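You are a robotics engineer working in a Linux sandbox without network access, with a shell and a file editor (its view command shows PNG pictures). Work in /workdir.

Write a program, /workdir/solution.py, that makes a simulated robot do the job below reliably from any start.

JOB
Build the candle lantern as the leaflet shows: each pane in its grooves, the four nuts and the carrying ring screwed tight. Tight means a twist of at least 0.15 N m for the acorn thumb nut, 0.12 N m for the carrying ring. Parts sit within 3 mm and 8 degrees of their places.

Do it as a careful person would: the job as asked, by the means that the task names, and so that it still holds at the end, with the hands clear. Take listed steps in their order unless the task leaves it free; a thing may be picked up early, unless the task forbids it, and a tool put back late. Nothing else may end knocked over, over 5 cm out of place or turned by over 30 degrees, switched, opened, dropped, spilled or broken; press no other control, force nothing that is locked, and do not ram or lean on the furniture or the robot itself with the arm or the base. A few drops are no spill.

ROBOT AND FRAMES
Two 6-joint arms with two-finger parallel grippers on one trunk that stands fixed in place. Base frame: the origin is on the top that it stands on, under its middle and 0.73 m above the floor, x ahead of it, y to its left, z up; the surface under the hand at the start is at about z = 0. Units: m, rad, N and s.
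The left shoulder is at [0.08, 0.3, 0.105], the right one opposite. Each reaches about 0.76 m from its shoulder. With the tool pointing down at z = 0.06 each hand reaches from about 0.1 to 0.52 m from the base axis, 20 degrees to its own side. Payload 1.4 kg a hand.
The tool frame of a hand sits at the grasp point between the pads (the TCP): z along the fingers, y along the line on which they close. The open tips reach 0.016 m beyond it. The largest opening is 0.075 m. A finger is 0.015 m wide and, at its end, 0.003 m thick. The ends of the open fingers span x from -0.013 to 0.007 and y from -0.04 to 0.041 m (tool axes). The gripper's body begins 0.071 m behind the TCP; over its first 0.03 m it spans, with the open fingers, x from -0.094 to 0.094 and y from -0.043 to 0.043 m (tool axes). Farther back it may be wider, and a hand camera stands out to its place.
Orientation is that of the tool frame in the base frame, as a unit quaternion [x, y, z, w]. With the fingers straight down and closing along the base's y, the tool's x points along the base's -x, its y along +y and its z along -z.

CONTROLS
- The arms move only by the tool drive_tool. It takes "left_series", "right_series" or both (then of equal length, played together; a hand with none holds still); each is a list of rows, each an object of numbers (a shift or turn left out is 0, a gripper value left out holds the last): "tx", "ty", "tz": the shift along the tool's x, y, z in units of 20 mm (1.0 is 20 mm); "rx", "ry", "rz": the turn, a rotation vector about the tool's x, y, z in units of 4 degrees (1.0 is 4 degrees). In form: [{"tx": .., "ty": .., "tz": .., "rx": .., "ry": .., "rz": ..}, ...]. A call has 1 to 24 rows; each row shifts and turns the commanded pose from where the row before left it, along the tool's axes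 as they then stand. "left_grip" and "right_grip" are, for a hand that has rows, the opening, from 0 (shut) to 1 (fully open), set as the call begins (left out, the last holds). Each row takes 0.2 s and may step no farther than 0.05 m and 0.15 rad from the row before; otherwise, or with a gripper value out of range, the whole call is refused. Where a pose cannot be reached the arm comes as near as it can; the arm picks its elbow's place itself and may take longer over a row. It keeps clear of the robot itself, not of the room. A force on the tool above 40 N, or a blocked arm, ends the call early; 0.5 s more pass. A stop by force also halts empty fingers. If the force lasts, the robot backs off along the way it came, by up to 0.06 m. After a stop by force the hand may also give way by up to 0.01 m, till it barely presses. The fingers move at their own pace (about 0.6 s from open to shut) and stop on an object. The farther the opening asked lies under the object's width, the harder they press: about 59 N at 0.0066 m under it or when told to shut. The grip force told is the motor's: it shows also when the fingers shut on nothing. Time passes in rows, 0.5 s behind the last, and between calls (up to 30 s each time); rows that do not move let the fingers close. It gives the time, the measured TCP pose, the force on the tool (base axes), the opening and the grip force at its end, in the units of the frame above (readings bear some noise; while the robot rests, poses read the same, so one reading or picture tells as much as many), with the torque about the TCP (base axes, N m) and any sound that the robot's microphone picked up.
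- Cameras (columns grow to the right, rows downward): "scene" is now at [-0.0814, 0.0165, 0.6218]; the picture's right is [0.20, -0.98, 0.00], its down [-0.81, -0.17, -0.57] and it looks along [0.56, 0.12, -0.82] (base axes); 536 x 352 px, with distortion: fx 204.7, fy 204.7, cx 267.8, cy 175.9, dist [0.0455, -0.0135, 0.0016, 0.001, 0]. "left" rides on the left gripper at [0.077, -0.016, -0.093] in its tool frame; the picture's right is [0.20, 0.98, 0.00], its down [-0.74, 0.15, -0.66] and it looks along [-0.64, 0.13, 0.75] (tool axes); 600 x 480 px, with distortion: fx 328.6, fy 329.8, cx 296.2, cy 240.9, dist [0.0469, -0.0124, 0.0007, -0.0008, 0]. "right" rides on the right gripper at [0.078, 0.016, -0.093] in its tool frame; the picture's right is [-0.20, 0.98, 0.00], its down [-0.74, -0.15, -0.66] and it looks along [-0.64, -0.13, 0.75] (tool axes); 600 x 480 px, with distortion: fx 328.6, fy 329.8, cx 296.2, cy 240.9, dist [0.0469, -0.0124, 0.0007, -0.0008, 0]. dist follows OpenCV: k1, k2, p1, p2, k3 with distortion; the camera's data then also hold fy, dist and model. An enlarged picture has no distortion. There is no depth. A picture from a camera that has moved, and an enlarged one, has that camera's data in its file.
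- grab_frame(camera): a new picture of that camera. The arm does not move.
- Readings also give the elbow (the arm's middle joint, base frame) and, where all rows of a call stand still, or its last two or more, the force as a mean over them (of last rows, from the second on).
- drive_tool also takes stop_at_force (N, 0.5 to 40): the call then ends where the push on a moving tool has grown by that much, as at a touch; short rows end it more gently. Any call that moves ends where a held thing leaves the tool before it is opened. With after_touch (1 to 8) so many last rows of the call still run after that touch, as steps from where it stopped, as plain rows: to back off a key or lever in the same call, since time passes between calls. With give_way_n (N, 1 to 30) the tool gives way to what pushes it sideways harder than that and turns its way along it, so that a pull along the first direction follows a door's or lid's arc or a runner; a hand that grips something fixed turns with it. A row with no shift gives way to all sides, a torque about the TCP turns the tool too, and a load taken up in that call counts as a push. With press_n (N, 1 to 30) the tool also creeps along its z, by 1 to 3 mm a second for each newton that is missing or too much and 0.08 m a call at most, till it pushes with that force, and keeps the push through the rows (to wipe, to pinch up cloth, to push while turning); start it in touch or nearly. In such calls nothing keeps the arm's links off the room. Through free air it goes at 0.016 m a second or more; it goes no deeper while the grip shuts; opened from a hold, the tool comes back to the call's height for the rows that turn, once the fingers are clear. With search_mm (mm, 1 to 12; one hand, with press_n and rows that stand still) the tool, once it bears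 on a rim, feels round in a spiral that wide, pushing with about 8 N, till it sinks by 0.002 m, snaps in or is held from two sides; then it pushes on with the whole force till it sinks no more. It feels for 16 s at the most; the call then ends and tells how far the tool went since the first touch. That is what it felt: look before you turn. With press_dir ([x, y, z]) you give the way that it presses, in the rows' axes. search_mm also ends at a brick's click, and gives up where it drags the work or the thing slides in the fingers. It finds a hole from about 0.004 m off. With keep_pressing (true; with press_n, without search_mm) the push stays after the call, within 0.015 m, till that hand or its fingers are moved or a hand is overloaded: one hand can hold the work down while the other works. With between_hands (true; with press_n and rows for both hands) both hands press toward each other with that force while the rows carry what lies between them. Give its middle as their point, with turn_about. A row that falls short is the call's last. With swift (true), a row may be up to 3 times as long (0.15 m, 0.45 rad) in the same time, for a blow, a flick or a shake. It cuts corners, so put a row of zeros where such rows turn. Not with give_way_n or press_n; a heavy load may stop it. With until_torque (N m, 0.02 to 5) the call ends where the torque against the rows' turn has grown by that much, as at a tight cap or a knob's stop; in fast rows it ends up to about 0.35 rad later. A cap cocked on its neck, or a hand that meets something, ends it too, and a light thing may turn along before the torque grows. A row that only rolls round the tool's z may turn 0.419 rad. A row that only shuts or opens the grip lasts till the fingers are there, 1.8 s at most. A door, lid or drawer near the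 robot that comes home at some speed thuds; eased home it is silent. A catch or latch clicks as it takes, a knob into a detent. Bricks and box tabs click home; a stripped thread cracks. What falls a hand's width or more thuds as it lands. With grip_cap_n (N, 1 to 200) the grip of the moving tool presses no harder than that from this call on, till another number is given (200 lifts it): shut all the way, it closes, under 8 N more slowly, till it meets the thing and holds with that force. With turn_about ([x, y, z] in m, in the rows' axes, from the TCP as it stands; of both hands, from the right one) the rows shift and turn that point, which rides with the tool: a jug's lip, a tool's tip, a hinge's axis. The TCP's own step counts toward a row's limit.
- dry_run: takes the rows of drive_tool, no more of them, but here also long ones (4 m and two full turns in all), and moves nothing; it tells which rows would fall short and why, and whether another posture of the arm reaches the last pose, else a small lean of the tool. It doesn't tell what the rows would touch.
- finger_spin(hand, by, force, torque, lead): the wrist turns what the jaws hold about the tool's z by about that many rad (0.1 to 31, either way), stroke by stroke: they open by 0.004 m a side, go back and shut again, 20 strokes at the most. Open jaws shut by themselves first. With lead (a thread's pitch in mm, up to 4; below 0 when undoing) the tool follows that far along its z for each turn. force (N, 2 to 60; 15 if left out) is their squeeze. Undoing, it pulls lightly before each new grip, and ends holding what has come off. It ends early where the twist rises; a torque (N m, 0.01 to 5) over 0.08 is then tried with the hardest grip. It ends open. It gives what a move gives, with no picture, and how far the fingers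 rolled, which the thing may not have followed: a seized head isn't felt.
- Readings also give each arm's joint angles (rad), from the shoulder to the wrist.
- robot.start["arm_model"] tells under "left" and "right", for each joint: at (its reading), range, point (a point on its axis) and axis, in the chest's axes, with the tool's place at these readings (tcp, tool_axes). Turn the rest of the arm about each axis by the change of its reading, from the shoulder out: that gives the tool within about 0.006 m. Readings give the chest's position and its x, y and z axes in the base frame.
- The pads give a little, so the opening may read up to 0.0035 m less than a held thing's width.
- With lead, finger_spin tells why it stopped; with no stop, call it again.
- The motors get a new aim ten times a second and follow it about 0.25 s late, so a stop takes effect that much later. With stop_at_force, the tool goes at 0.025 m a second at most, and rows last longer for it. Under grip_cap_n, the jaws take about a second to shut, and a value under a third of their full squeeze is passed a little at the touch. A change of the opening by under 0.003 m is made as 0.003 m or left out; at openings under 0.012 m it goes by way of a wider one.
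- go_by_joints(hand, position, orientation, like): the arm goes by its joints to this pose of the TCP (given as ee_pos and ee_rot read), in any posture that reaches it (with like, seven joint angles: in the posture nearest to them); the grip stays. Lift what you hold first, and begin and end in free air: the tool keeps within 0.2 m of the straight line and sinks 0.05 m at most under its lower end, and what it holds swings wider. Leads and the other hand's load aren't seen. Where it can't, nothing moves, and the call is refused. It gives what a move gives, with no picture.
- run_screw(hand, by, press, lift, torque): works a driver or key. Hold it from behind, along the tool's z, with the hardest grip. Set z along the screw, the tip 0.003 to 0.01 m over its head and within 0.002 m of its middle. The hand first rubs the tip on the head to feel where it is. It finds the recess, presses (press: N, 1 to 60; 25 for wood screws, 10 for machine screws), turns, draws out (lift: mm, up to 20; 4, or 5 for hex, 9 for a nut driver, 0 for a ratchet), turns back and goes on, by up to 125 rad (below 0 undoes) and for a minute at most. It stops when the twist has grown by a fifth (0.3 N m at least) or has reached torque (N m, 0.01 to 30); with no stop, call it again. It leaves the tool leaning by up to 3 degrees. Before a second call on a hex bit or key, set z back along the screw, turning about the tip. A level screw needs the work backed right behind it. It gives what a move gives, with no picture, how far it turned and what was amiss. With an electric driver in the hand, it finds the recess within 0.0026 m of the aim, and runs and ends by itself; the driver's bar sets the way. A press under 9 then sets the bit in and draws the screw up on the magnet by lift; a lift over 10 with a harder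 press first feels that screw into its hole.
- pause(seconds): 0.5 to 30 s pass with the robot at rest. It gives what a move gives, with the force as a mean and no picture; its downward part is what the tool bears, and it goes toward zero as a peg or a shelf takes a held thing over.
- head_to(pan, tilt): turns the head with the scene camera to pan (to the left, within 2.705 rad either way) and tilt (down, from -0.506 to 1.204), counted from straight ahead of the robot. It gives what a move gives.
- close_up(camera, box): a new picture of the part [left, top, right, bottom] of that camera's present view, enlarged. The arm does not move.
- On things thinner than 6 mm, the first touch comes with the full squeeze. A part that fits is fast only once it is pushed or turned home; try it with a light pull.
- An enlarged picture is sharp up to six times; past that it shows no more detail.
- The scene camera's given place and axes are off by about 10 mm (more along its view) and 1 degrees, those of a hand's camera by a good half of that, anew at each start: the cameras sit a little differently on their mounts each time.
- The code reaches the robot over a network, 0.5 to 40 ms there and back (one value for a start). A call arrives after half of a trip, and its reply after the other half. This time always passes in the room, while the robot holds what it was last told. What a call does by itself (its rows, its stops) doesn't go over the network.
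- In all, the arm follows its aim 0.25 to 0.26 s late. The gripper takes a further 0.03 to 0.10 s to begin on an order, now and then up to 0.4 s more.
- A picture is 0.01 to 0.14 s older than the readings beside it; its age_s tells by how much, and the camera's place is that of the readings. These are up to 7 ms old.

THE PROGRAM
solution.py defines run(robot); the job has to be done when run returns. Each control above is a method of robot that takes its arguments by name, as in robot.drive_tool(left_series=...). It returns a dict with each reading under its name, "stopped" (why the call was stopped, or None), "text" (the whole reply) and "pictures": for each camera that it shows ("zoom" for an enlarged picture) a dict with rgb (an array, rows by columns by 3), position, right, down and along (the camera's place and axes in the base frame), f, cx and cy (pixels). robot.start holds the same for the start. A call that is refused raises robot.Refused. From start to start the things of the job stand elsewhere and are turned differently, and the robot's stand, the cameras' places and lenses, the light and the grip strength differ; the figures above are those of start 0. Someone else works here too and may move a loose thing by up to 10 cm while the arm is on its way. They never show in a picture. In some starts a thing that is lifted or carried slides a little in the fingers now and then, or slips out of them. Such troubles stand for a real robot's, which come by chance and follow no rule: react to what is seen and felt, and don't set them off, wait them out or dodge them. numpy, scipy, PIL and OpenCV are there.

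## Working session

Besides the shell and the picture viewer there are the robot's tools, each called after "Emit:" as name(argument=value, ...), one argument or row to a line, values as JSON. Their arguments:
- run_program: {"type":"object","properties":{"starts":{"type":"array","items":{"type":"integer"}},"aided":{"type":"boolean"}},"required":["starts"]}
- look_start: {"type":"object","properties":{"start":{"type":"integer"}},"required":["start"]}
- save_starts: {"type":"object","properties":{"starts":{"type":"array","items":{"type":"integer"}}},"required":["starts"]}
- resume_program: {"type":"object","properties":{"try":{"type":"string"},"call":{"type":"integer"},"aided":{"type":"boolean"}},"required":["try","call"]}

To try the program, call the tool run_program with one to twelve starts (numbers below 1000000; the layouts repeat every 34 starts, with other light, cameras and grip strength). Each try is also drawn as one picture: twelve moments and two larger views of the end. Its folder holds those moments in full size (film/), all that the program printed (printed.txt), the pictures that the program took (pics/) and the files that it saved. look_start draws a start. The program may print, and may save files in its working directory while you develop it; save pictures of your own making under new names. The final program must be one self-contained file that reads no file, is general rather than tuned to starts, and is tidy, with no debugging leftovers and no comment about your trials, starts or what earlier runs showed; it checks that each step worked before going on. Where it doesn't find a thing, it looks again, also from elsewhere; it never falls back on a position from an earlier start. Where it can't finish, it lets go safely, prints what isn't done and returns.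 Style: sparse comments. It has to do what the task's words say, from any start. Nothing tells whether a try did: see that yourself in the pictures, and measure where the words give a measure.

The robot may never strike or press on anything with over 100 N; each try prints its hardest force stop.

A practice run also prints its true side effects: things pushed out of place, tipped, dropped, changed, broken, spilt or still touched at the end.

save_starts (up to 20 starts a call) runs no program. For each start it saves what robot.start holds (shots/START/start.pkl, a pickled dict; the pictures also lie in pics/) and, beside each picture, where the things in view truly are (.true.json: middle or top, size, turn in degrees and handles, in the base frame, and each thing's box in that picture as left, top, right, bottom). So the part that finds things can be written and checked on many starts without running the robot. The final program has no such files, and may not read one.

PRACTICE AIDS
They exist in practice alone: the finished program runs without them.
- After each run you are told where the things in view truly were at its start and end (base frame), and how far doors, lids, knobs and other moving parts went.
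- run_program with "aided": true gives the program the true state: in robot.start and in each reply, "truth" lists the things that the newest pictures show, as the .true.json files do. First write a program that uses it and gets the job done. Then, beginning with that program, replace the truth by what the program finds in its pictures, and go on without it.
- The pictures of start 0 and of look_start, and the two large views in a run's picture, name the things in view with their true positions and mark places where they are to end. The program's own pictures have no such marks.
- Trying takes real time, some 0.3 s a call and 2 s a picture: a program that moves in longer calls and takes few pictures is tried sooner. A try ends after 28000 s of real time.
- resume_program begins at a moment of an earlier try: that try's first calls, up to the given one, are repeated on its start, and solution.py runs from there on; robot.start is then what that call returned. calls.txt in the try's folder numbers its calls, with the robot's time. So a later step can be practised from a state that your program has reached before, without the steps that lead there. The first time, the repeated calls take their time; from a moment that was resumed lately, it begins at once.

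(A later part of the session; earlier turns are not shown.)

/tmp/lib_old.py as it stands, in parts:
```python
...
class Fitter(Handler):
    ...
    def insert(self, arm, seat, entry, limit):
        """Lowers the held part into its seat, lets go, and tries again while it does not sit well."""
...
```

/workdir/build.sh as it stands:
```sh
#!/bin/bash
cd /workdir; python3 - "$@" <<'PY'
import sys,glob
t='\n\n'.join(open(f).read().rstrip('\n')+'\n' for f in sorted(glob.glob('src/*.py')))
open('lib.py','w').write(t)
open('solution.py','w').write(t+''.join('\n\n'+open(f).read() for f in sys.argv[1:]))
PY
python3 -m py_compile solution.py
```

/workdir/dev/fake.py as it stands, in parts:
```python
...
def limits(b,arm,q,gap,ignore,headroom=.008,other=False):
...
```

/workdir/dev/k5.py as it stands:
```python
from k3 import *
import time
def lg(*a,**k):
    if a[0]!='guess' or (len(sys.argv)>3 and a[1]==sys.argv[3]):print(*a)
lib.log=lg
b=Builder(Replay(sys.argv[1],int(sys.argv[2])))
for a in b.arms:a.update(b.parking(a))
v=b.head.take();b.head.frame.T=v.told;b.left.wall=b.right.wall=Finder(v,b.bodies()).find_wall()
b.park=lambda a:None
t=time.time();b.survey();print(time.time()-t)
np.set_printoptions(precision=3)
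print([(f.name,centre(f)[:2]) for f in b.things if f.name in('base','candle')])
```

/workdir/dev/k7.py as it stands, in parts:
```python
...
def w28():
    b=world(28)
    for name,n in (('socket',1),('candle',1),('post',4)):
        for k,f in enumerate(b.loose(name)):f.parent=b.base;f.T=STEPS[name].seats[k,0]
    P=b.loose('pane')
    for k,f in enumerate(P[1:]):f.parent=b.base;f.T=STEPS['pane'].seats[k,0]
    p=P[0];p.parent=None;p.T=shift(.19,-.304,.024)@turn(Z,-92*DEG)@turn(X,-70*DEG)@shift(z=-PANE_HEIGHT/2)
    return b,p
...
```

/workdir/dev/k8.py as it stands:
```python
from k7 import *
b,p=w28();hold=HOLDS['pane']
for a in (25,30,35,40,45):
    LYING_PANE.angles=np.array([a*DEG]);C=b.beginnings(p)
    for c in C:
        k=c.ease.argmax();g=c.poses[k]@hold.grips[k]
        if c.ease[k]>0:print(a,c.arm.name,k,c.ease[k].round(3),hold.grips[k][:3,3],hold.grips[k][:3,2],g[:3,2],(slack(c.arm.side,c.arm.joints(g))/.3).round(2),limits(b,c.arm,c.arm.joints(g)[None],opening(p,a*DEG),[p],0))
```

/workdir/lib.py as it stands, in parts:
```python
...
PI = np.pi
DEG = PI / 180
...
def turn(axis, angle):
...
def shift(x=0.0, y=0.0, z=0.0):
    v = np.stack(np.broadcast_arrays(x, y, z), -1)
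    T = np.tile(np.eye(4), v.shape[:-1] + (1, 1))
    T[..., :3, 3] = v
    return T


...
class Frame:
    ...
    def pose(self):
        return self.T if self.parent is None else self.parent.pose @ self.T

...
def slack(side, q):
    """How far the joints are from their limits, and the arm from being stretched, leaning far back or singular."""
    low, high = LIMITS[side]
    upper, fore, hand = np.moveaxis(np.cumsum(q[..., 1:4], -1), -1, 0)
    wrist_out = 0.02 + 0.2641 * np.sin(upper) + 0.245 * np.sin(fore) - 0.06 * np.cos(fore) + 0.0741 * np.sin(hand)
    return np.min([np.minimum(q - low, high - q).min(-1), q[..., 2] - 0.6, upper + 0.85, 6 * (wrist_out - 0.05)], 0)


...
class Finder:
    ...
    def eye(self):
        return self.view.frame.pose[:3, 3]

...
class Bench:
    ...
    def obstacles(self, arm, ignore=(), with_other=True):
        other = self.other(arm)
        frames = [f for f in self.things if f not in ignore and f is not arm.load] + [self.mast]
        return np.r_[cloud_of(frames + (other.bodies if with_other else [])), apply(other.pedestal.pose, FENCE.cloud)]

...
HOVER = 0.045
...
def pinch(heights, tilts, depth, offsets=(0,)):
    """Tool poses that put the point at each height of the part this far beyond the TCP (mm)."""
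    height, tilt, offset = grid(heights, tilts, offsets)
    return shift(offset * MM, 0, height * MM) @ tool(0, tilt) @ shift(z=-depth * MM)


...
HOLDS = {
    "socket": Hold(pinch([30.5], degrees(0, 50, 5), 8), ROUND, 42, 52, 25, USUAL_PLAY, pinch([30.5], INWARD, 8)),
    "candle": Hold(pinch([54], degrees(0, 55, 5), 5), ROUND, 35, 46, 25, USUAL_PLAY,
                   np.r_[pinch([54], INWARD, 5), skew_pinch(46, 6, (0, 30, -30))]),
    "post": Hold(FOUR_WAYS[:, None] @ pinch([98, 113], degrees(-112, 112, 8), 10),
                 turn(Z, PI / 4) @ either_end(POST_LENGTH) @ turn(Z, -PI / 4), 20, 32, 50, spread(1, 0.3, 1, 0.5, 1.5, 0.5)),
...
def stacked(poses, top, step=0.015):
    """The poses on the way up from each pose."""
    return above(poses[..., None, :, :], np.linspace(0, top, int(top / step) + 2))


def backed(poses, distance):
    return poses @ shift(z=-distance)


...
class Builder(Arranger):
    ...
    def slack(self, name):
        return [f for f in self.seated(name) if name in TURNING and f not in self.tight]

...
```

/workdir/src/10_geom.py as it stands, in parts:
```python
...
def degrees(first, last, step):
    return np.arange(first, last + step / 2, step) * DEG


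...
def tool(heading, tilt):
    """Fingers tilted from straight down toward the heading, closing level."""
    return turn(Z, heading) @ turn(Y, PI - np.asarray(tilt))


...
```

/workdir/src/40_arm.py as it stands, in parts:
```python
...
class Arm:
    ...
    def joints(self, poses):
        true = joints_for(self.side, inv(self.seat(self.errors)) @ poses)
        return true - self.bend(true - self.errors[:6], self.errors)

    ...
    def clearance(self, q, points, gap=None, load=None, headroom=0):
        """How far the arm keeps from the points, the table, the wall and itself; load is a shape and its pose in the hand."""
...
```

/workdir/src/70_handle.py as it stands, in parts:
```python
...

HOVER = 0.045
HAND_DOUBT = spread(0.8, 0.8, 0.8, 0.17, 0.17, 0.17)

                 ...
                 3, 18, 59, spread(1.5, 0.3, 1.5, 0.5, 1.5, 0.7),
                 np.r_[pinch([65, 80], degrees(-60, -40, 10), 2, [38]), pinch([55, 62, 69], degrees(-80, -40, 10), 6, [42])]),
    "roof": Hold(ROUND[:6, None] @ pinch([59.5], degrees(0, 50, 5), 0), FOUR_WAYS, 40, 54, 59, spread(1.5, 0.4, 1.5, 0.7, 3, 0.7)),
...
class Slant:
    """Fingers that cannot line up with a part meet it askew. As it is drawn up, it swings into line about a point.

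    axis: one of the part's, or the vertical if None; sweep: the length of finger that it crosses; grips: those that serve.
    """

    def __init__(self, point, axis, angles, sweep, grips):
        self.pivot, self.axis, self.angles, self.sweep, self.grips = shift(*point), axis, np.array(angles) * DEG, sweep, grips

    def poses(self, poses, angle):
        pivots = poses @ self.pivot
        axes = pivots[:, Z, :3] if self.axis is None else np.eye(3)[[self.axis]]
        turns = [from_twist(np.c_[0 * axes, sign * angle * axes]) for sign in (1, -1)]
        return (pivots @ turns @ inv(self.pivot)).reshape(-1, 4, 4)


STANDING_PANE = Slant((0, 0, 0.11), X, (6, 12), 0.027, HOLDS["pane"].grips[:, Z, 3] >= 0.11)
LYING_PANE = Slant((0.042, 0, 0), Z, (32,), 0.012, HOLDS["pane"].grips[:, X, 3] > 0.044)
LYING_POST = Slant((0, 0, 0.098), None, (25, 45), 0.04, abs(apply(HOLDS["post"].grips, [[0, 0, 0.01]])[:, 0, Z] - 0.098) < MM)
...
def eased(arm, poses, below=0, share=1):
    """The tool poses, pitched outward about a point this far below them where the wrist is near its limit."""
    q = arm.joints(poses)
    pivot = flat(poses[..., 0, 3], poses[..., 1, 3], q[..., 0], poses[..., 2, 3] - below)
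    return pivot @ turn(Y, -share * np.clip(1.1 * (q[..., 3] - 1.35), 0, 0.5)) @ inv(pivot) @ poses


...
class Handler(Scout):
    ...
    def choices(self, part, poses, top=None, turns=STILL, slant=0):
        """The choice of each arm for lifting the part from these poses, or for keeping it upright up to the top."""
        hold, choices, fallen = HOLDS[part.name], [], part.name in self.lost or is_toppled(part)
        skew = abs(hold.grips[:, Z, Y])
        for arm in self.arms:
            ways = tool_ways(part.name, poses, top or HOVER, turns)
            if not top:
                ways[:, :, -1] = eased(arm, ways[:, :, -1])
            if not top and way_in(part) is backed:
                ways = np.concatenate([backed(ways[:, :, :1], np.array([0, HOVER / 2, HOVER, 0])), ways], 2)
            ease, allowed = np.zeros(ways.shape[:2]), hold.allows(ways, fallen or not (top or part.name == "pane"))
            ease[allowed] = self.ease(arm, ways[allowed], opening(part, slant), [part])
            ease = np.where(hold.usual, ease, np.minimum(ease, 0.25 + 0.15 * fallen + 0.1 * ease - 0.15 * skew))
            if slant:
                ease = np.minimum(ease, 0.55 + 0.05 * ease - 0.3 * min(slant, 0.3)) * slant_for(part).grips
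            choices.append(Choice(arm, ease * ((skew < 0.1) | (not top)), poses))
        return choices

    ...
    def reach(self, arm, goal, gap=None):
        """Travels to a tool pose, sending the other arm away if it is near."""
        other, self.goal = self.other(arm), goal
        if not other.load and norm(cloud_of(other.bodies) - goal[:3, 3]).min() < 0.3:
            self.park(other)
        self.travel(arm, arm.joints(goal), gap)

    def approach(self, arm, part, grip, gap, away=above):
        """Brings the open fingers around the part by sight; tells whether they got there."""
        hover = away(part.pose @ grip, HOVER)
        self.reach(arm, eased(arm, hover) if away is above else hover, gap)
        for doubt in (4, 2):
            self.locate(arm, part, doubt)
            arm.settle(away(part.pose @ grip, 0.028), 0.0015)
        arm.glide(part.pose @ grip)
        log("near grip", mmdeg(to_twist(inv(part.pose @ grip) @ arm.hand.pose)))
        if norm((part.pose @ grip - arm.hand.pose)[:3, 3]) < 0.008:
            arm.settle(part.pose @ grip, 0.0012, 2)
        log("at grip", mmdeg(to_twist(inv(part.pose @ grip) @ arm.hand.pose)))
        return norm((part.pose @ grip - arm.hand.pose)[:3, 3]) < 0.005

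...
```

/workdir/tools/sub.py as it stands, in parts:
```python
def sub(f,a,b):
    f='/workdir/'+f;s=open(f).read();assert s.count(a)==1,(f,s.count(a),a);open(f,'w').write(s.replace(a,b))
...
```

View /tmp/a.png

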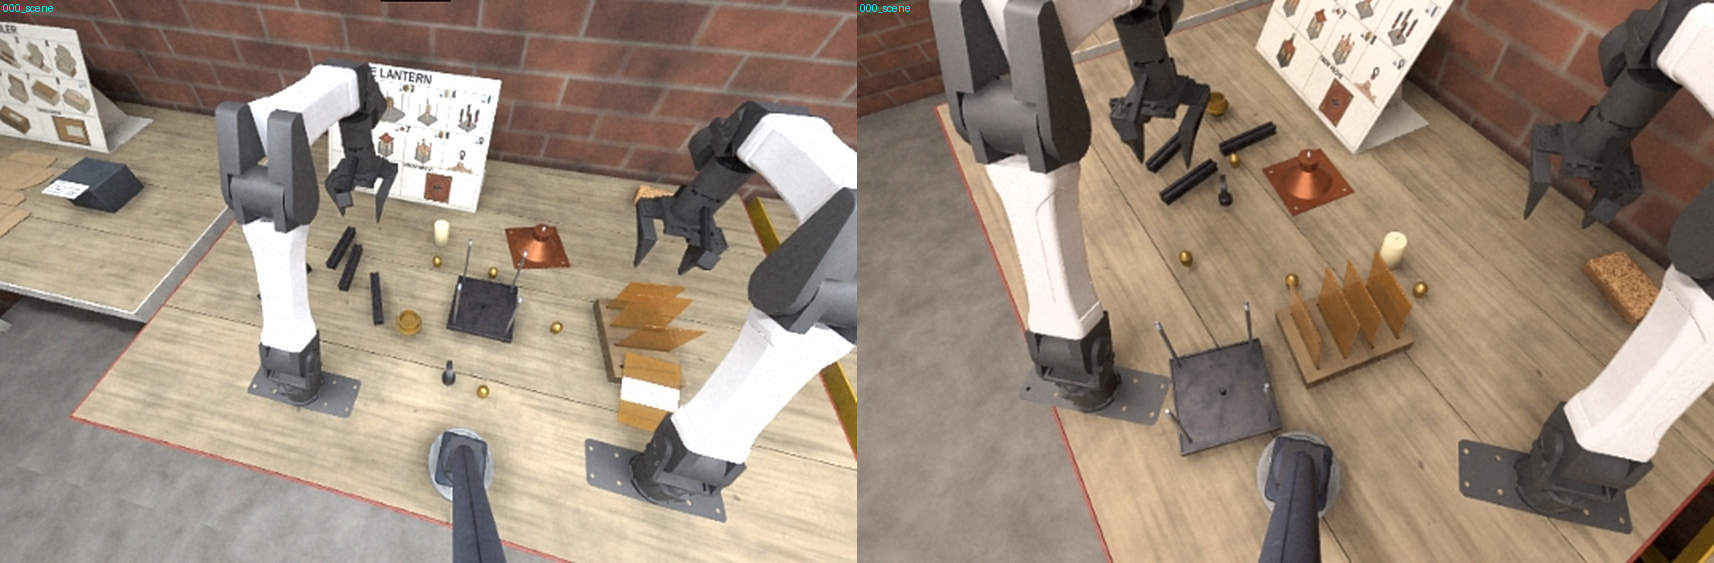

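```bash
cd /workdir; cat > dev/k9.py <<'E'
from k7 import *
b,p=w28();hold=HOLDS['pane'];arm=b.right
res=[]
for h in (50,55,62,69,76):
  for tilt in (-80,-70,-60,-50,-40):
    for a in (25,30,35,40):
      for gap in (.018,.022):
        g=pinch([h],np.array([tilt*DEG]),7,[41])[0]
        piv=g@shift(z=.007)
        for si,S in enumerate(hold.symmetry):
          for sg in (1,-1):
            for flip in (0,1):
              T=p.pose@S@piv@turn(X,sg*a*DEG)@turn(Z,flip*PI)@shift(z=-.007)
              q=arm.joints(T[None]);c=slack(arm.side,q)[0]/.3
              if c<.2:continue
              room=arm.clearance(q,b.obstacles(arm,[p],False),gap,headroom=.008)[0]
              if room>.001:
                W=np.r_[backed(T,np.array([0,HOVER/2,HOVER])),stacked(T,HOVER,.025)];Q=arm.joints(W)
                res.append((h,tilt,a,gap,si,sg,flip,round(c,2),round(room*1000,1),(slack(arm.side,Q)/.3).round(2),(1000*arm.clearance(Q,b.obstacles(arm,[p],False),gap,headroom=.008)).round(0),T[:3,2].round(2),limits(b,arm,q,gap,[p])))
for r in sorted(res,key=lambda r:-min(r[8]/12,r[7])+r[2]/100)[:30]:print(*r)
E
python3 dev/k9.py; cat src/40_arm.py
```

```text
50 -60 40 0.018 0 -1 0 0.83 10.9 [0.83 0.52 0.24 0.83 0.48 0.15] [11. 18. 23. 11. 21. 23.] [-0.12  0.67 -0.74] 
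50 -60 40 0.022 0 -1 0 0.83 10.9 [0.83 0.52 0.24 0.83 0.48 0.15] [11. 18. 22. 11. 20. 23.] [-0.12  0.67 -0.74] 
50 -50 40 0.018 0 -1 0 0.81 12.9 [0.81 0.51 0.22 0.81 0.47 0.14] [13. 16. 21. 13. 19. 23.] [-0.22  0.59 -0.77] 
50 -50 40 0.022 0 -1 0 0.81 11.7 [0.81 0.51 0.22 0.81 0.47 0.14] [12. 14. 21. 12. 19. 23.] [-0.22  0.59 -0.77] 
50 -40 40 0.018 0 -1 0 0.8 12.4 [0.8  0.51 0.22 0.8  0.47 0.15] [12. 15. 21. 12. 20. 23.] [-0.31  0.5  -0.8 ] 
50 -40 40 0.022 0 -1 0 0.8 10.9 [0.8  0.51 0.22 0.8  0.47 0.15] [11. 15. 19. 11. 18. 23.] [-0.31  0.5  -0.8 ] 
55 -60 40 0.018 0 -1 0 0.8 11.9 [0.8  0.5  0.21 0.8  0.46 0.13] [12. 14. 22. 12. 16. 23.] [-0.12  0.67 -0.74] 
55 -60 40 0.022 0 -1 0 0.8 11.9 [0.8  0.5  0.21 0.8  0.46 0.13] [12. 14. 21. 12. 16. 23.] [-0.12  0.67 -0.74] 
55 -50 40 0.018 0 -1 0 0.78 10.9 [0.78 0.48 0.2  0.78 0.45 0.12] [11. 15. 21. 11. 16. 23.] [-0.22  0.59 -0.77] 
55 -50 40 0.022 0 -1 0 0.78 10.1 [0.78 0.48 0.2  0.78 0.45 0.12] [10. 13. 21. 10. 16. 23.] [-0.22  0.59 -0.77] 
55 -40 40 0.018 0 -1 0 0.77 11.8 [0.77 0.48 0.19 0.77 0.45 0.12] [12. 12. 19. 12. 17. 23.] [-0.31  0.5  -0.8 ] 
55 -40 40 0.022 0 -1 0 0.77 10.5 [0.77 0.48 0.19 0.77 0.45 0.12] [10. 12. 19. 10. 15. 23.] [-0.31  0.5  -0.8 ] 
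50 -60 35 0.018 0 -1 0 0.69 12.4 [0.69 0.4  0.12 0.69 0.36 0.04] [12. 17. 21. 12. 21. 23.] [-0.16  0.72 -0.68] 
50 -60 35 0.022 0 -1 0 0.69 11.1 [0.69 0.4  0.12 0.69 0.36 0.04] [11. 16. 20. 11. 19. 23.] [-0.16  0.72 -0.68] 
50 -50 35 0.018 0 -1 0 0.67 12.6 [0.67 0.38 0.09 0.67 0.35 0.03] [13. 14. 18. 13. 19. 23.] [-0.28  0.64 -0.72] 
50 -50 35 0.022 0 -1 0 0.67 11.3 [0.67 0.38 0.09 0.67 0.35 0.03] [11. 12. 18. 11. 19. 23.] [-0.28  0.64 -0.72] 
62 -70 35 0.018 0 -1 0 0.67 8.7 [0.67 0.37 0.09 0.67 0.34 0.01] [ 9. 12. 18.  9. 14. 23.] [-0.04  0.77 -0.63] 
62 -70 35 0.022 0 -1 0 0.67 8.7 [0.67 0.37 0.09 0.67 0.34 0.01] [ 9. 12. 18.  9. 14. 23.] [-0.04  0.77 -0.63] 
62 -60 40 0.018 0 -1 0 0.77 8.6 [0.77 0.47 0.18 0.77 0.43 0.1 ] [ 9. 11. 21.  9. 14. 23.] [-0.12  0.67 -0.74] 
50 -40 35 0.018 0 -1 0 0.66 10.3 [0.66 0.37 0.09 0.66 0.34 0.02] [10. 14. 19. 10. 20. 23.] [-0.37  0.54 -0.75] 
50 -40 35 0.022 0 -1 0 0.66 8.7 [0.66 0.37 0.09 0.66 0.34 0.02] [ 9. 13. 17.  9. 18. 23.] [-0.37  0.54 -0.75] 
55 -60 35 0.018 0 -1 0 0.66 11.2 [0.66 0.37 0.09 0.66 0.34 0.02] [11. 13. 20. 11. 16. 23.] [-0.16  0.72 -0.68] 
55 -60 35 0.022 0 -1 0 0.66 10.3 [0.66 0.37 0.09 0.66 0.34 0.02] [10. 13. 18. 10. 16. 23.] [-0.16  0.72 -0.68] 
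50 -70 40 0.018 0 -1 1 0.72 8.5 [0.72 0.41 0.11 0.72 0.4  0.07] [ 9. 17. 23.  9. 19. 23.] [-0.    0.72 -0.69] 
55 -50 35 0.018 0 -1 0 0.64 10.2 [0.64 0.35 0.06 0.64 0.32 0.  ] [10. 12. 19. 10. 17. 23.] [-0.28  0.64 -0.72] 
55 -50 35 0.022 0 -1 0 0.64 9.7 [0.64 0.35 0.06 0.64 0.32 0.  ] [10. 11. 18. 10. 16. 23.] [-0.28  0.64 -0.72] 
62 -50 40 0.018 0 -1 0 0.74 8.2 [0.74 0.45 0.16 0.74 0.42 0.09] [ 8. 11. 21.  8. 13. 23.] [-0.22  0.59 -0.77] 
55 -40 35 0.018 0 -1 0 0.62 9.9 [ 0.62  0.33  0.05  0.62  0.31 -0.01] [10. 12. 18. 10. 19. 23.] [-0.37  0.54 -0.75] 
55 -40 35 0.022 0 -1 0 0.62 8.3 [ 0.62  0.33  0.05  0.62  0.31 -0.01] [ 8. 12. 18.  8. 17. 23.] [-0.37  0.54 -0.75] 
62 -60 35 0.018 0 -1 0 0.62 8.6 [ 0.62  0.33  0.05  0.62  0.3  -0.02] [ 9. 10. 19.  9. 13. 23.] [-0.16  0.72 -0.68] 
# -------------------------------------------------------------------- arms

OPEN = 0.075
ROW_KEYS, ROW_UNITS = ("tx", "ty", "tz", "rx", "ry", "rz"), spread(20, 20, 20, 4, 4, 4)
# Standard deviations of joint offsets, joint give under weight, the shoulder's place and the camera's mount.
ARM_ERRORS = np.r_[DEG * np.array([0.7, 0.7, 0.7, 2.5, 2.5, 2.5]),
                   0, 0.002, 0.003, 0.012, 0.02, 0, spread(5, 5, 3, 0.6, 0.6, 0.6), spread(3.5, 3.5, 7, 0.5, 0.5, 0.5)]
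REACH = np.array([1, 1, 0.6, 0.08, 0.08, 0.04])
HEAD_ERRORS = spread(6, 6, 12, 0.8, 0.8, 0.8)
MASSES = (1, 0.9, (0, 0, 0.13)), (2, 0.9, (-0.05, 0, 0.13)), (3, 0.75, (0, 0, 0.07)), (5, 0.7, (0, 0, 0.07))


class Lost(Trouble):
    """A part is not where it was thought to be."""

    def __init__(self, part, how="is not where it was"):
        super().__init__(f"the {part.name} {how}")
        self.part = part


def gripper(side, hand, gap, headroom=0):
    """Pose, shape and safety margin of a gripper's parts; headroom is granted under the fingers."""
    fingers = [(shift(z=headroom) @ hand @ shift(y=s * gap / 2), FINGERS[s], 0) for s in (1, -1)]
    return [(hand, HANDS[side], 0.002)] + fingers


class Camera:
    def __init__(self, robot, name, frame):
        self.robot, self.name, self.frame = robot, name, frame
        self.whole = View(robot.start["pictures"][name], frame)
        self.told = self.whole.told

    def sees(self, points, border=3):
        local = apply(inv(self.frame.pose), points)
        return (local[..., 2] > 0.03) & self.whole.inside(self.whole.pixel(local), border)

    def take(self, box=None):
        if box is None:
            picture = self.robot.grab_frame(camera=self.name)["pictures"][self.name]
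        else:
            picture = self.robot.close_up(camera=self.name, box=[int(b) for b in box])["pictures"]["zoom"]
        view = View(picture, self.frame)
        self.told = view.told
        return view

    def look(self, points=None):
        """A picture, enlarged as far as these points allow."""
        seen = () if points is None else points[self.sees(points, -20)]
        if len(seen) < 2:
            return self.take()
        uv, size = self.whole.project(seen), self.whole.size
        share = max(((np.ptp(uv, axis=0) * 1.1 + 16) / size).max(), 1 / 6)
        if share > 0.8:
            return self.take()
        corner = np.clip((uv.min(0) + uv.max(0) - share * size) / 2, 0, size * (1 - share))
        return self.take(np.r_[corner, corner + share * size])


class Arm:
    """One arm. Poses are true ones as far as known; joint angles are those of the motors."""

    def __init__(self, robot, name, side):
        self.robot, self.name, self.side = robot, name, side
        self.errors = np.zeros(len(ARM_ERRORS))
        self.hand = Frame(name + " hand", shape=HANDS[side])
        self.fingers = [Frame("finger", parent=self.hand, shape=FINGERS[s]) for s in (1, -1)]
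        self.links = [Frame("link", shape=shape) for shape in ARM_LINKS.values()]
        self.pedestal = Frame("pedestal", SHOULDER[side], shape=PEDESTAL)
        self.bodies = [self.hand, *self.fingers, *self.links]
        self.grasp = Frame("grasp", parent=self.hand)
        self.camera = Camera(robot, name, Frame(name + " camera", parent=self.hand))
        self.load, self.held_gap = None, 0
        self.fix, self.wall = np.eye(4), shift(2)
        self.read(robot.start)
        self.mount = inv(chain(side, self.q)[-1]) @ self.camera.told
        self.camera.frame.T = self.mount
        self.aim, self.lag = self.q, np.zeros(6)

    def bend(self, q, errors):
        frames, torque = chain(self.side, q), np.zeros(np.shape(q))
        for link, mass, centre in MASSES:
            point = frames[link][..., :3, :3] @ centre + frames[link][..., :3, 3]
            for k in range(1, link + 1):
                lever, axis = point - frames[k][..., :3, 3], frames[k][..., :3, JOINT_AXES[k]]
                torque[..., k] += 9.8 * mass * (lever[..., 0] * axis[..., 1] - lever[..., 1] * axis[..., 0])
        return errors[..., :6] + errors[..., 6:12] * torque

    def seat(self, errors):
        return SHOULDER[self.side] @ from_twist(errors[..., 12:18]) @ inv(SHOULDER[self.side])

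    def frames(self, q, errors=None):
        errors = self.errors if errors is None else errors
        seat = self.seat(errors)
        return [seat @ T for T in chain(self.side, q + self.bend(q, errors))]

    def joints(self, poses):
        true = joints_for(self.side, inv(self.seat(self.errors)) @ poses)
        return true - self.bend(true - self.errors[:6], self.errors)

    def update(self, q):
        self.q = q
        frames = self.frames(q)
        self.hand.T = self.fix @ frames[-1]
        for link, k in zip(self.links, ARM_LINKS):
            link.T = frames[k]

    def correct(self, errors):
        self.errors, self.fix = errors, np.eye(4)
        self.camera.frame.T = self.mount @ from_twist(errors[18:])
        self.update(self.q)

    def read(self, reply):
        pose = shift(*reply[self.name + "_ee_pos"])
        pose[:3, :3] = Rotation.from_quat(reply[self.name + "_ee_rot"]).as_matrix()
        self.update(joints_for(self.side, pose))
        self.gap = reply[self.name + "_finger_gap"]
        self.squeeze = reply[self.name + "_finger_force"]
        self.force = np.array(reply[self.name + "_ft_force"])
        self.torque = np.array(reply[self.name + "_ft_torque"])
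        for finger, side in zip(self.fingers, (1, -1)):
            finger.T = shift(y=side * self.gap / 2)

    def snapshot(self, points):
        """A view that stays where it was taken when the arm moves on."""
        view = self.camera.look(points)
        view.frame = Frame("eye", self.camera.frame.pose)
        return view

    def trust(self):
        """Keeps what a fit found for the hand's pose, until the arm travels on."""
        self.fix = self.hand.T @ inv(self.frames(self.q)[-1])

    def unload(self):
        part, self.load = self.load, None
        if part.parent is self.grasp:
            part.attach(None)
        self.grasp.T = np.eye(4)
        return part

    def send(self, path, gap=None, **options):
        """Plays one row for each set of joint angles; tells whether the call was stopped."""
        path = np.clip(path, *LIMITS[self.side] + [[0.015], [-0.015]])
        for first in range(0, len(path), 24):
            pose, rows = chain(self.side, self.aim)[-1], []
            for goal in chain(self.side, path[first:first + 24])[-1]:
                step = to_twist(inv(pose) @ goal).round(4)  # the controller's resolution
                rows.append(dict(zip(ROW_KEYS, (step / ROW_UNITS).tolist())))
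                pose = pose @ from_twist(step)
            options[self.name + "_series"] = rows
            if gap is not None:
                options[self.name + "_grip"] = float(np.clip(gap / OPEN, 0, 1))
            reply = self.robot.drive_tool(**options)
            self.read(reply)
            stopped = reply["stopped"] or ("out of reach" in reply["text"] and "out of reach")
            self.aim = self.q if stopped else joints_for(self.side, pose)
            if self.load and (self.gap < max(self.held_gap - 0.0025, 0.0008) or self.squeeze < 0.5):
                raise Lost(self.unload(), "slipped out of the fingers")
            if reply["stopped"] and not options.keys() & {"stop_at_force", "until_torque"}:
                raise Trouble(f"the {self.name} arm was {reply['stopped']}")
            if stopped:
                return stopped
        return None

    def play(self, path, pace=1.0, **options):
        """Follows a dense joint path with a soft start and end."""
        path = np.r_[[self.aim], path]
        poses = chain(self.side, path)[-1]
        steps = to_twist(inv(poses[:-1]) @ poses[1:])
        length = np.max([norm(steps[:, :3]) / 0.045, norm(steps[:, 3:]) / 0.135, abs(np.diff(path, axis=0)).max(1) / 0.2], 0)
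        length = np.r_[0, np.cumsum(length / pace + 1e-9)]
        count = int(length[-1] + min(1.5, 2 * length[-1])) + 1
        share = np.minimum(1, (np.minimum(np.arange(count), np.arange(count)[::-1]) + 1) / 2.6)
        while share.max() / share.sum() * length[-1] > 1:
            share = np.insert(share, len(share) // 2, 1)
        at = np.cumsum(share) / share.sum() * length[-1]
        return self.send(np.column_stack([np.interp(at, length, column) for column in path.T]), **options)

    def follow(self, poses, pace=0.3, **options):
        return self.play(self.joints(inv(self.fix) @ poses) + self.lag, pace, **options)

    @property
    def commanded(self):
        return self.fix @ self.frames(self.aim - self.lag)[-1]

    def glide(self, goal, pace=0.3, **options):
        """Moves the tool straight to the goal."""
        return self.follow(between(self.commanded, goal, np.linspace(0, 1, 21)[1:]), pace, **options)

    def settle(self, goal, within=0.0008, tries=3, tips=None):
        """Goes to the goal through free air and makes up for friction and sag; tips are points in the tool's frame."""
        if norm(to_twist(inv(goal) @ self.commanded) * REACH) > within / 2:
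            self.glide(goal)
        for attempt in range(tries):
            miss = norm(to_twist(inv(goal) @ self.hand.pose) * REACH)
            log("settle", self.name, mmdeg(to_twist(inv(goal) @ self.hand.pose)), self.lag * 1000)
            if tips is not None:
                miss = max(miss / 3, norm((apply(goal, tips) - apply(self.hand.pose, tips))[:, :2]).max())
            if miss < within:
                break
            self.lag += (0.9 if miss > 0.002 else 0.55) * (self.aim - self.q - self.lag)
            self.follow(goal[None], 1.0)

    def grip(self, gap, force=200, rows=2):
        self.send(np.tile(self.aim, (rows, 1)), gap, grip_cap_n=force)

    def clearance(self, q, points, gap=None, load=None, headroom=0):
        """How far the arm keeps from the points, the table, the wall and itself; load is a shape and its pose in the hand."""
        frames = self.frames(q)
        ends = gripper(self.side, frames[-1], self.gap if gap is None else gap, headroom)
        if load is not None:
            ends.append((frames[-1] @ load[1], load[0], 0))
        with_pedestal = np.r_[points, apply(self.pedestal.pose, FENCE.cloud)]
        room = [shape.nearest(frames[k], points) - 0.008 for k, shape in ARM_LINKS.items()]
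        room = [np.min(room, 0) * FAR / (FAR - 0.008)]
        for T, shape, margin in ends:
            corners = apply(T, shape.corners)
            room += [shape.nearest(T, with_pedestal) - margin, self.leeway(corners) - margin,
                     ARM_LINKS[1].distance(apply(inv(frames[1]), corners)).min(1) * 1.1 - 0.002]
        room += [self.leeway(apply(frames[k], ARM_LINKS[k].corners)) - 0.02 for k in (2, 3)]
        return np.min(room, 0)

    def leeway(self, corners):
        return np.minimum(corners[..., Z], -apply(inv(self.wall), corners)[..., X]).min(-1)


class Calibration:
    """Finds the errors of the arms and of the scene camera from sightings of things that stand on the table."""

    def __init__(self, arms, head, targets):
        self.arms, self.head, self.targets = arms, head, targets
        self.sightings, self.mounts = [], []
        self.head_error = np.zeros(6)

    @staticmethod
    def weight(information, floor):
        return np.linalg.cholesky(np.linalg.inv(np.linalg.inv(information + np.eye(6)) + np.diag(floor ** 2))).T

    def add_mount(self, arm, information):
        self.mounts.append((arm, arm.camera.frame.T, self.weight(information, spread(0.2, 0.2, 0.5, 0.1, 0.1, 0.1))))

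    def add(self, arm, target, information):
        """Notes where a camera (the scene's without an arm) was fitted to be, relative to a target."""
        camera = arm.camera if arm else self.head
        self.sightings.append((arm, arm.q if arm else None, self.targets.index(target), inv(target.pose) @ camera.frame.pose,
                               self.weight(information, spread(0.4, 0.4, 0.5, 0.08, 0.08, 0.08))))

    def split(self, x):
        n = len(ARM_ERRORS)
        return {arm: x[..., k * n:k * n + n] for k, arm in enumerate(self.arms)}, x[..., 2 * n:2 * n + 6], x[..., 2 * n + 6:]

    def misses(self, x):
        errors, head, places = self.split(x)
        targets = flat(places[:, 0::3], places[:, 1::3], places[:, 2::3])
        out = []
        for owner in (*self.arms, None):
            some = [s for s in self.sightings if s[0] is owner]
            if not some:
                continue
            _, q, place, seen, weight = map(np.array, zip(*some))
            if owner:
                e = errors[owner]
                camera = owner.frames(q, e[:, None])[-1] @ (owner.mount @ from_twist(e[:, 18:]))[:, None]
            else:
                camera = (self.head.told @ from_twist(head))[:, None]
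            out.append((weight @ to_twist(inv(targets[:, place] @ seen) @ camera)[..., None])[..., 0])
        for arm, seen, weight in self.mounts:
            out.append((to_twist(inv(seen) @ arm.mount @ from_twist(errors[arm][:, 18:])) @ weight.T)[:, None])
        return np.concatenate(out, 1)

    def solve(self):
        places = np.ravel([(*f.T[:2, 3], yaw_of(f.T)) for f in self.targets])
        sigma = np.r_[ARM_ERRORS, ARM_ERRORS, HEAD_ERRORS, np.tile([0.05, 0.05, 0.3], len(self.targets))]
        x = np.concatenate([arm.errors for arm in self.arms] + [self.head_error, places])
        mean = np.r_[np.zeros(len(x) - len(places)), places]
        for tolerance in (100, 20, 5, 4):
            misses = self.misses(x + np.r_[np.zeros((1, len(x))), np.diag(sigma * 1e-3)])
            trust = 1 / np.sqrt(1 + np.sum(misses[0] ** 2, 1, keepdims=True) / tolerance ** 2)
            J = ((misses[1:] - misses[0]) * trust * 1e3).reshape(len(x), -1)
            gradient = J @ (misses[0] * trust).ravel() + (x - mean) / np.maximum(sigma, 1e-9)
            x = x - sigma * np.linalg.solve(J @ J.T + np.eye(len(x)), gradient)
        errors, self.head_error, places = self.split(x)
        for target, place in zip(self.targets, places.reshape(-1, 3)):
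            target.T = flat(*place)
        self.head.frame.T = self.head.told @ from_twist(self.head_error)
        for arm in self.arms:
            arm.correct(errors[arm])
        return norm(misses[0])
```

```bash
cd /workdir; cat tools/sub.py; python3 - <<'E'
import sys;sys.path.insert(0,'tools')
from sub import *
f='src/70_handle.py'
sub(f,'pinch([55, 62, 69], degrees(-80, -40, 10), 6, [42])]','pinch([55, 62], degrees(-70, -50, 10), 7, [41])]')
sub(f,'''    axis: one of the part's, or the vertical if None;''','''    axis: in the part's frame, or the vertical if None;''')
sub(f,'np.eye(3)[[self.axis]]','np.array([self.axis])')
sub(f,'Slant((0, 0, 0.11), X,','Slant((0, 0, 0.11), (1, 0, 0),')
sub(f,'Slant((0.042, 0, 0), Z, (32,), 0.012,','Slant((0.041, 0, 0.058), tool(0, -60 * DEG)[:3, X], (38,), 0.016,')
sub(f,'''                ways = np.concatenate([backed(ways[:, :, :1], np.array([0, HOVER / 2, HOVER, 0])), ways], 2)
''','''                ways = np.concatenate([eased(arm, backed(ways[:, :, :1], HOVER)), backed(ways[:, :, :1], NEAR), ways], 2)
''')
sub(f,'HOVER = 0.045\n','HOVER, NEAR = 0.045, 0.028\n')
sub(f,'away(part.pose @ grip, 0.028)','away(part.pose @ grip, NEAR)')
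sub(f,'''        hover = away(part.pose @ grip, HOVER)
        self.reach(arm, eased(arm, hover) if away is above else hover, gap)
''','''        self.reach(arm, eased(arm, away(part.pose @ grip, HOVER)), gap)
''')
E
./build.sh; sed -i 's/(25,30,35,40,45)/(30,35,38,42)/' dev/k8.py; python3 dev/k8.py; grep -n "def tool" -A6 src/10_geom.py; cat src/35_kin.py
```

```text
def sub(f,a,b):
    f='/workdir/'+f;s=open(f).read();assert s.count(a)==1,(f,s.count(a),a);open(f,'w').write(s.replace(a,b))
def between(f,a,b,new):
    f='/workdir/'+f;s=open(f).read();i=s.index(a);j=s.index(b,i) if b else len(s);open(f,'w').write(s[:i]+new+s[j:])
35 right 95 0.31 [0.047 0.    0.059] [-0.866  0.    -0.5  ] [-0.164  0.716 -0.679] 0.67 
38 right 95 0.344 [0.047 0.    0.059] [-0.866  0.    -0.5  ] [-0.136  0.688 -0.713] 0.76 
42 right 95 0.389 [0.047 0.    0.059] [-0.866  0.    -0.5  ] [-0.098  0.647 -0.756] 0.87 
129:def tool(heading, tilt):
130-    """Fingers tilted from straight down toward the heading, closing level."""
131-    return turn(Z, heading) @ turn(Y, PI - np.asarray(tilt))
132-
133-
134-class Frame:
135-    def __init__(self, name, T=None, parent=None, shape=None):
# -------------------------------------------------------------- kinematics

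JOINT_AXES = Z, Y, Y, Y, X, Z
LINKS = shift(0.02), shift(z=0.2641), shift(-0.06, 0, 0.245), shift(z=0.0741), np.eye(4), shift(0.044, 0, 0.1662)
SHOULDER = {side: shift(0.06, 0.3 * side, 0.105) for side in (1, -1)}
LIMITS = {side: np.array([sorted((-3.019 * side, 2.583 * side)), (-1.536, 2.059), (0.035, 3.054), (-1.536, 1.536),
                          (-1.536, 1.536), (-2.059, 2.059)]).T for side in (1, -1)}


def chain(side, q):
    """The frames of the six joints and of the tool."""
    T, frames = SHOULDER[side], []
    for k, (axis, link) in enumerate(zip(JOINT_AXES, LINKS)):
        frames.append(T @ turn(axis, q[..., k]))
        T = frames[-1] @ link
    return frames + [T]


def joints_for(side, T):
    """Joint angles for tool poses; a pose beyond reach gets a stretched elbow."""
    wrist = (T @ inv(LINKS[5]))[..., :3, 3] - SHOULDER[side][:3, 3]
    q1 = np.arctan2(wrist[..., 1], wrist[..., 0])
    M = turn(Z, -q1) @ T
    pitch = (np.arctan2(M[..., 0, 2], M[..., 2, 2]) + 1) % (2 * PI) - 1
    out = np.hypot(wrist[..., 0], wrist[..., 1]) - 0.02 - 0.0741 * np.sin(pitch)
    up = wrist[..., 2] - 0.0741 * np.cos(pitch)
    a, b = 0.2641, np.hypot(0.06, 0.245)
    bend = np.arccos(np.clip((out ** 2 + up ** 2 - a * a - b * b) / (2 * a * b), -1, 1))
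    q2 = np.arctan2(out, up) - np.arctan2(b * np.sin(bend), a + b * np.cos(bend))
    q3 = bend + np.arctan2(0.06, 0.245)
    return np.stack([q1, q2, q3, pitch - q2 - q3, -np.arcsin(np.clip(M[..., 1, 2], -1, 1)),
                     np.arctan2(M[..., 1, 0], M[..., 1, 1])], -1)


def slack(side, q):
    """How far the joints are from their limits, and the arm from being stretched, leaning far back or singular."""
    low, high = LIMITS[side]
    upper, fore, hand = np.moveaxis(np.cumsum(q[..., 1:4], -1), -1, 0)
    wrist_out = 0.02 + 0.2641 * np.sin(upper) + 0.245 * np.sin(fore) - 0.06 * np.cos(fore) + 0.0741 * np.sin(hand)
    return np.min([np.minimum(q - low, high - q).min(-1), q[..., 2] - 0.6, upper + 0.85, 6 * (wrist_out - 0.05)], 0)
```

```bash
cd /workdir; sed -i 's/\[:3, X\], (38,), 0.016/[:3, X], (40,), 0.015/' src/70_handle.py; ./build.sh; ls runs | tail -26 | tr '\n' ' '; (for r in runs/048_*; do python3 dev/k5.py $(basename $r) 8 2>&1 | grep "rack seen" | sed "s/^/$(basename $r) /" | cut -c1-200 | head -3; done > /tmp/r48.txt &  for r in runs/047_* runs/044_start28; do python3 dev/k5.py $(basename $r) 8 2>&1 | grep "rack seen" | sed "s/^/$(basename $r) /"| cut -c1-200 | head -3; done > /tmp/r47.txt; wait); cat /tmp/r48.txt /tmp/r47.txt | python3 -c "
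import sys,re
for l in sys.stdin: print(re.sub(r'(\d\.\d\d)\d+',r'\1',l.strip()))"
```

```text
046_start25 046_start31 047_start32 047_start33 047_start72 047_start78 047_start83 047_start88 047_start89 047_start92 047_start93 047_start97 047_start98 047_start99 048_start102 048_start103 048_start104 048_start105 048_start107 048_start108 048_start109 048_start110 048_start111 048_start113 048_start114 048_start115 048_start102 rack seen 0.87 0.79 [ 0.24 -0.14] [0.57 0.94 0.83 0.75 0.82]
048_start102 rack seen 0.78 0.77 [ 0.24 -0.14] [0.54 0.82 0.74 0.82 0.91]
048_start102 rack seen 0.49 0.61 [ 0.19 -0.13] [0.35 0.74 0.75 0.9  0.34]
048_start103 rack seen 0.72 0.75 [ 0.39 -0.26] [0.64 0.86 0.7  0.57 0.9 ]
048_start103 rack seen 0.66 0.75 [ 0.39 -0.26] [0.65 0.9  0.57 0.7  0.84]
048_start103 rack seen 0.46 0.52 [ 0.43 -0.26] [0.39 0.64 0.55 0.87 0.12]
048_start104 rack seen 0.76 0.64 [ 0.32 -0.31] [0.41 0.81 0.4  0.74 0.83]
048_start104 rack seen 0.76 0.69 [ 0.32 -0.31] [0.61 0.83 0.74 0.39 0.81]
048_start104 rack seen 0.39 0.31 [ 0.31 -0.3 ] [0.2  0.19 0.27 0.49 0.39]
048_start105 rack seen 0.75 0.66 [ 0.42 -0.38] [0.65 0.78 0.45 0.6  0.73]
048_start105 rack seen 0.75 0.66 [ 0.42 -0.38] [0.65 0.71 0.6  0.45 0.78]
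048_start105 rack seen 0.45 0.64 [ 0.42 -0.38] [0.59 0.78 0.47 0.6  0.7 ]
048_start107 rack seen 0.72 0.74 [ 0.4  -0.35] [0.69 0.83 0.53 0.71 0.83]
048_start107 rack seen 0.71 0.74 [ 0.4  -0.35] [0.69 0.83 0.71 0.52 0.83]
048_start107 rack seen 0.45 0.51 [ 0.44 -0.34] [0.38 0.71 0.55 0.83 0.06]
048_start108 rack seen 0.73 0.75 [ 0.33 -0.37] [0.69 0.87 0.73 0.55 0.79]
048_start108 rack seen 0.69 0.75 [ 0.33 -0.37] [0.69 0.81 0.56 0.73 0.87]
048_start108 rack seen 0.41 0.49 [ 0.37 -0.37] [0.23 0.75 0.64 0.79 0.06]
048_start109 rack seen 0.77 0.75 [ 0.34 -0.51] [0.74 0.77 0.62 0.6  0.9 ]
048_start109 rack seen 0.76 0.75 [ 0.34 -0.51] [0.74 0.9  0.6  0.62 0.77]
048_start109 rack seen 0.40 0.23 [ 0.32 -0.54] [0.19 0.22 0.3  0.27 0.18]
048_start110 rack seen 0.69 0.80 [ 0.3  -0.36] [0.7  0.92 0.77 0.65 0.87]
048_start110 rack seen 0.55 0.80 [ 0.3  -0.36] [0.7  0.87 0.65 0.77 0.91]
048_start110 rack seen 0.45 0.52 [ 0.34 -0.35] [0.28 0.79 0.69 0.84 0.  ]
048_start111 rack seen 0.73 0.76 [ 0.32 -0.4 ] [0.63 0.9  0.65 0.68 0.86]
048_start111 rack seen 0.69 0.76 [ 0.32 -0.4 ] [0.61 0.86 0.73 0.66 0.9 ]
048_start111 rack seen 0.47 0.53 [ 0.36 -0.39] [0.33 0.71 0.68 0.92 0.01]
048_start113 rack seen 0.49 0.60 [ 0.19 -0.43] [0.14 0.69 0.83 0.84 0.61]
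048_start113 rack seen 0.48 0.34 [ 0.19 -0.46] [0.13 0.41 0.42 0.47 0.34]
048_start113 rack seen 0.45 0.65 [ 0.16 -0.46] [0.35 0.92 0.95 0.95 0.1 ]
048_start114 rack seen 0.80 0.82 [ 0.24 -0.4 ] [0.69 0.9  0.77 0.82 0.84]
048_start114 rack seen 0.76 0.82 [ 0.24 -0.4 ] [0.69 0.84 0.82 0.78 0.9 ]
048_start114 rack seen 0.43 0.57 [ 0.2 -0.4] [0.28 0.75 0.84 0.84 0.14]
048_start115 rack seen 0.81 0.73 [ 0.39 -0.43] [0.69 0.84 0.66 0.65 0.71]
048_start115 rack seen 0.80 0.73 [ 0.39 -0.43] [0.69 0.71 0.65 0.66 0.84]
048_start115 rack seen 0.45 0.48 [ 0.43 -0.44] [0.29 0.12 0.83 0.65 0.51]
047_start32 rack seen 0.76 0.88 [ 0.33 -0.41] [0.84 0.95 0.9  0.68 0.9 ]
047_start32 rack seen 0.73 0.88 [ 0.33 -0.41] [0.84 0.9  0.69 0.9  0.95]
047_start32 rack seen 0.48 0.55 [ 0.37 -0.4 ] [0.3  0.9  0.69 0.91 0.  ]
047_start33 rack seen 0.86 0.68 [ 0.4  -0.35] [0.63 0.75 0.62 0.51 0.81]
047_start33 rack seen 0.76 0.68 [ 0.4  -0.35] [0.62 0.81 0.51 0.62 0.75]
047_start33 rack seen 0.45 0.50 [ 0.44 -0.34] [0.41 0.57 0.53 0.77 0.17]
047_start72 rack seen 0.79 0.76 [ 0.21 -0.41] [0.52 0.84 0.74 0.77 0.9 ]
047_start72 rack seen 0.76 0.74 [ 0.21 -0.41] [0.45 0.88 0.75 0.75 0.84]
047_start72 rack seen 0.48 0.55 [ 0.24 -0.42] [0.36 0.73 0.69 0.84 0.1 ]
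047_start78 rack seen 0.91 0.64 [ 0.44 -0.29] [0.51 0.79 0.56 0.55 0.77]
047_start78 rack seen 0.85 0.65 [ 0.44 -0.29] [0.53 0.75 0.55 0.56 0.79]
047_start78 rack seen 0.55 0.49 [ 0.48 -0.32] [0.35 0.64 0.57 0.82 0.05]
047_start83 rack seen 0.82 0.59 [ 0.27 -0.4 ] [0.51 0.79 0.42 0.42 0.77]
047_start83 rack seen 0.80 0.61 [ 0.27 -0.4 ] [0.51 0.75 0.56 0.42 0.78]
047_start83 rack seen 0.44 0.5 [ 0.31 -0.42] [0.43 0.6  0.57 0.77 0.06]
047_start88 rack seen 0.92 0.74 [ 0.37 -0.4 ] [0.75 0.75 0.7  0.58 0.81]
047_start88 rack seen 0.88 0.74 [ 0.37 -0.4 ] [0.73 0.79 0.61 0.68 0.75]
047_start88 rack seen 0.46 0.44 [ 0.33 -0.39] [0.26 0.58 0.61 0.73 0.04]
047_start89 rack seen 0.89 0.67 [ 0.24 -0.26] [0.37 0.82 0.83 0.58 0.74]
047_start89 rack seen 0.81 0.76 [ 0.24 -0.26] [0.62 0.81 0.6  0.82 0.91]
047_start89 rack seen 0.38 0.56 [ 0.2  -0.27] [0.32 0.6  0.82 0.92 0.14]
047_start92 rack seen 0.84 0.64 [ 0.63 -0.28] [0.65 0.8  0.62 0.38 0.64]
047_start92 rack seen 0.82 0.64 [ 0.63 -0.28] [0.65 0.64 0.39 0.62 0.8 ]
047_start92 rack seen 0.47 0.44 [ 0.67 -0.27] [0.24 0.47 0.53 0.79 0.07]
047_start93 rack seen 0.83 0.64 [ 0.48 -0.29] [0.65 0.79 0.44 0.49 0.73]
047_start93 rack seen 0.83 0.67 [ 0.47 -0.28] [0.62 0.71 0.65 0.51 0.79]
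047_start93 rack seen 0.43 0.64 [ 0.48 -0.29] [0.65 0.73 0.47 0.44 0.81]
047_start97 rack seen 0.92 0.60 [ 0.43 -0.27] [0.38 0.74 0.49 0.61 0.79]
047_start97 rack seen 0.89 0.62 [ 0.43 -0.26] [0.44 0.81 0.61 0.52 0.71]
047_start97 rack seen 0.43 0.28 [ 0.43 -0.26] [0.22 0.4  0.17 0.29 0.34]
047_start98 rack seen 0.81 0.71 [ 0.39 -0.39] [0.65 0.88 0.64 0.47 0.81]
047_start98 rack seen 0.74 0.73 [ 0.39 -0.39] [0.65 0.81 0.6  0.62 0.88]
047_start98 rack seen 0.42 0.48 [ 0.42 -0.38] [0.15 0.31 0.83 0.61 0.57]
047_start99 rack seen 0.89 0.59 [ 0.45 -0.2 ] [0.44 0.82 0.38 0.52 0.79]
047_start99 rack seen 0.83 0.59 [ 0.45 -0.2 ] [0.43 0.79 0.52 0.38 0.82]
047_start99 rack seen 0.44 0.45 [ 0.5 -0.2] [0.21 0.16 0.83 0.38 0.73]
044_start28 rack seen 0.54 0.61 [ 0.28 -0.31] [0.53 0.77 0.66 0.86 0.17]
044_start28 rack seen 0.52 0.60 [ 0.28 -0.31] [0.51 0.14 0.87 0.69 0.75]
044_start28 rack seen 0.45 0.55 [ 0.32 -0.31] [0.3  0.16 0.77 0.68 0.87]
```

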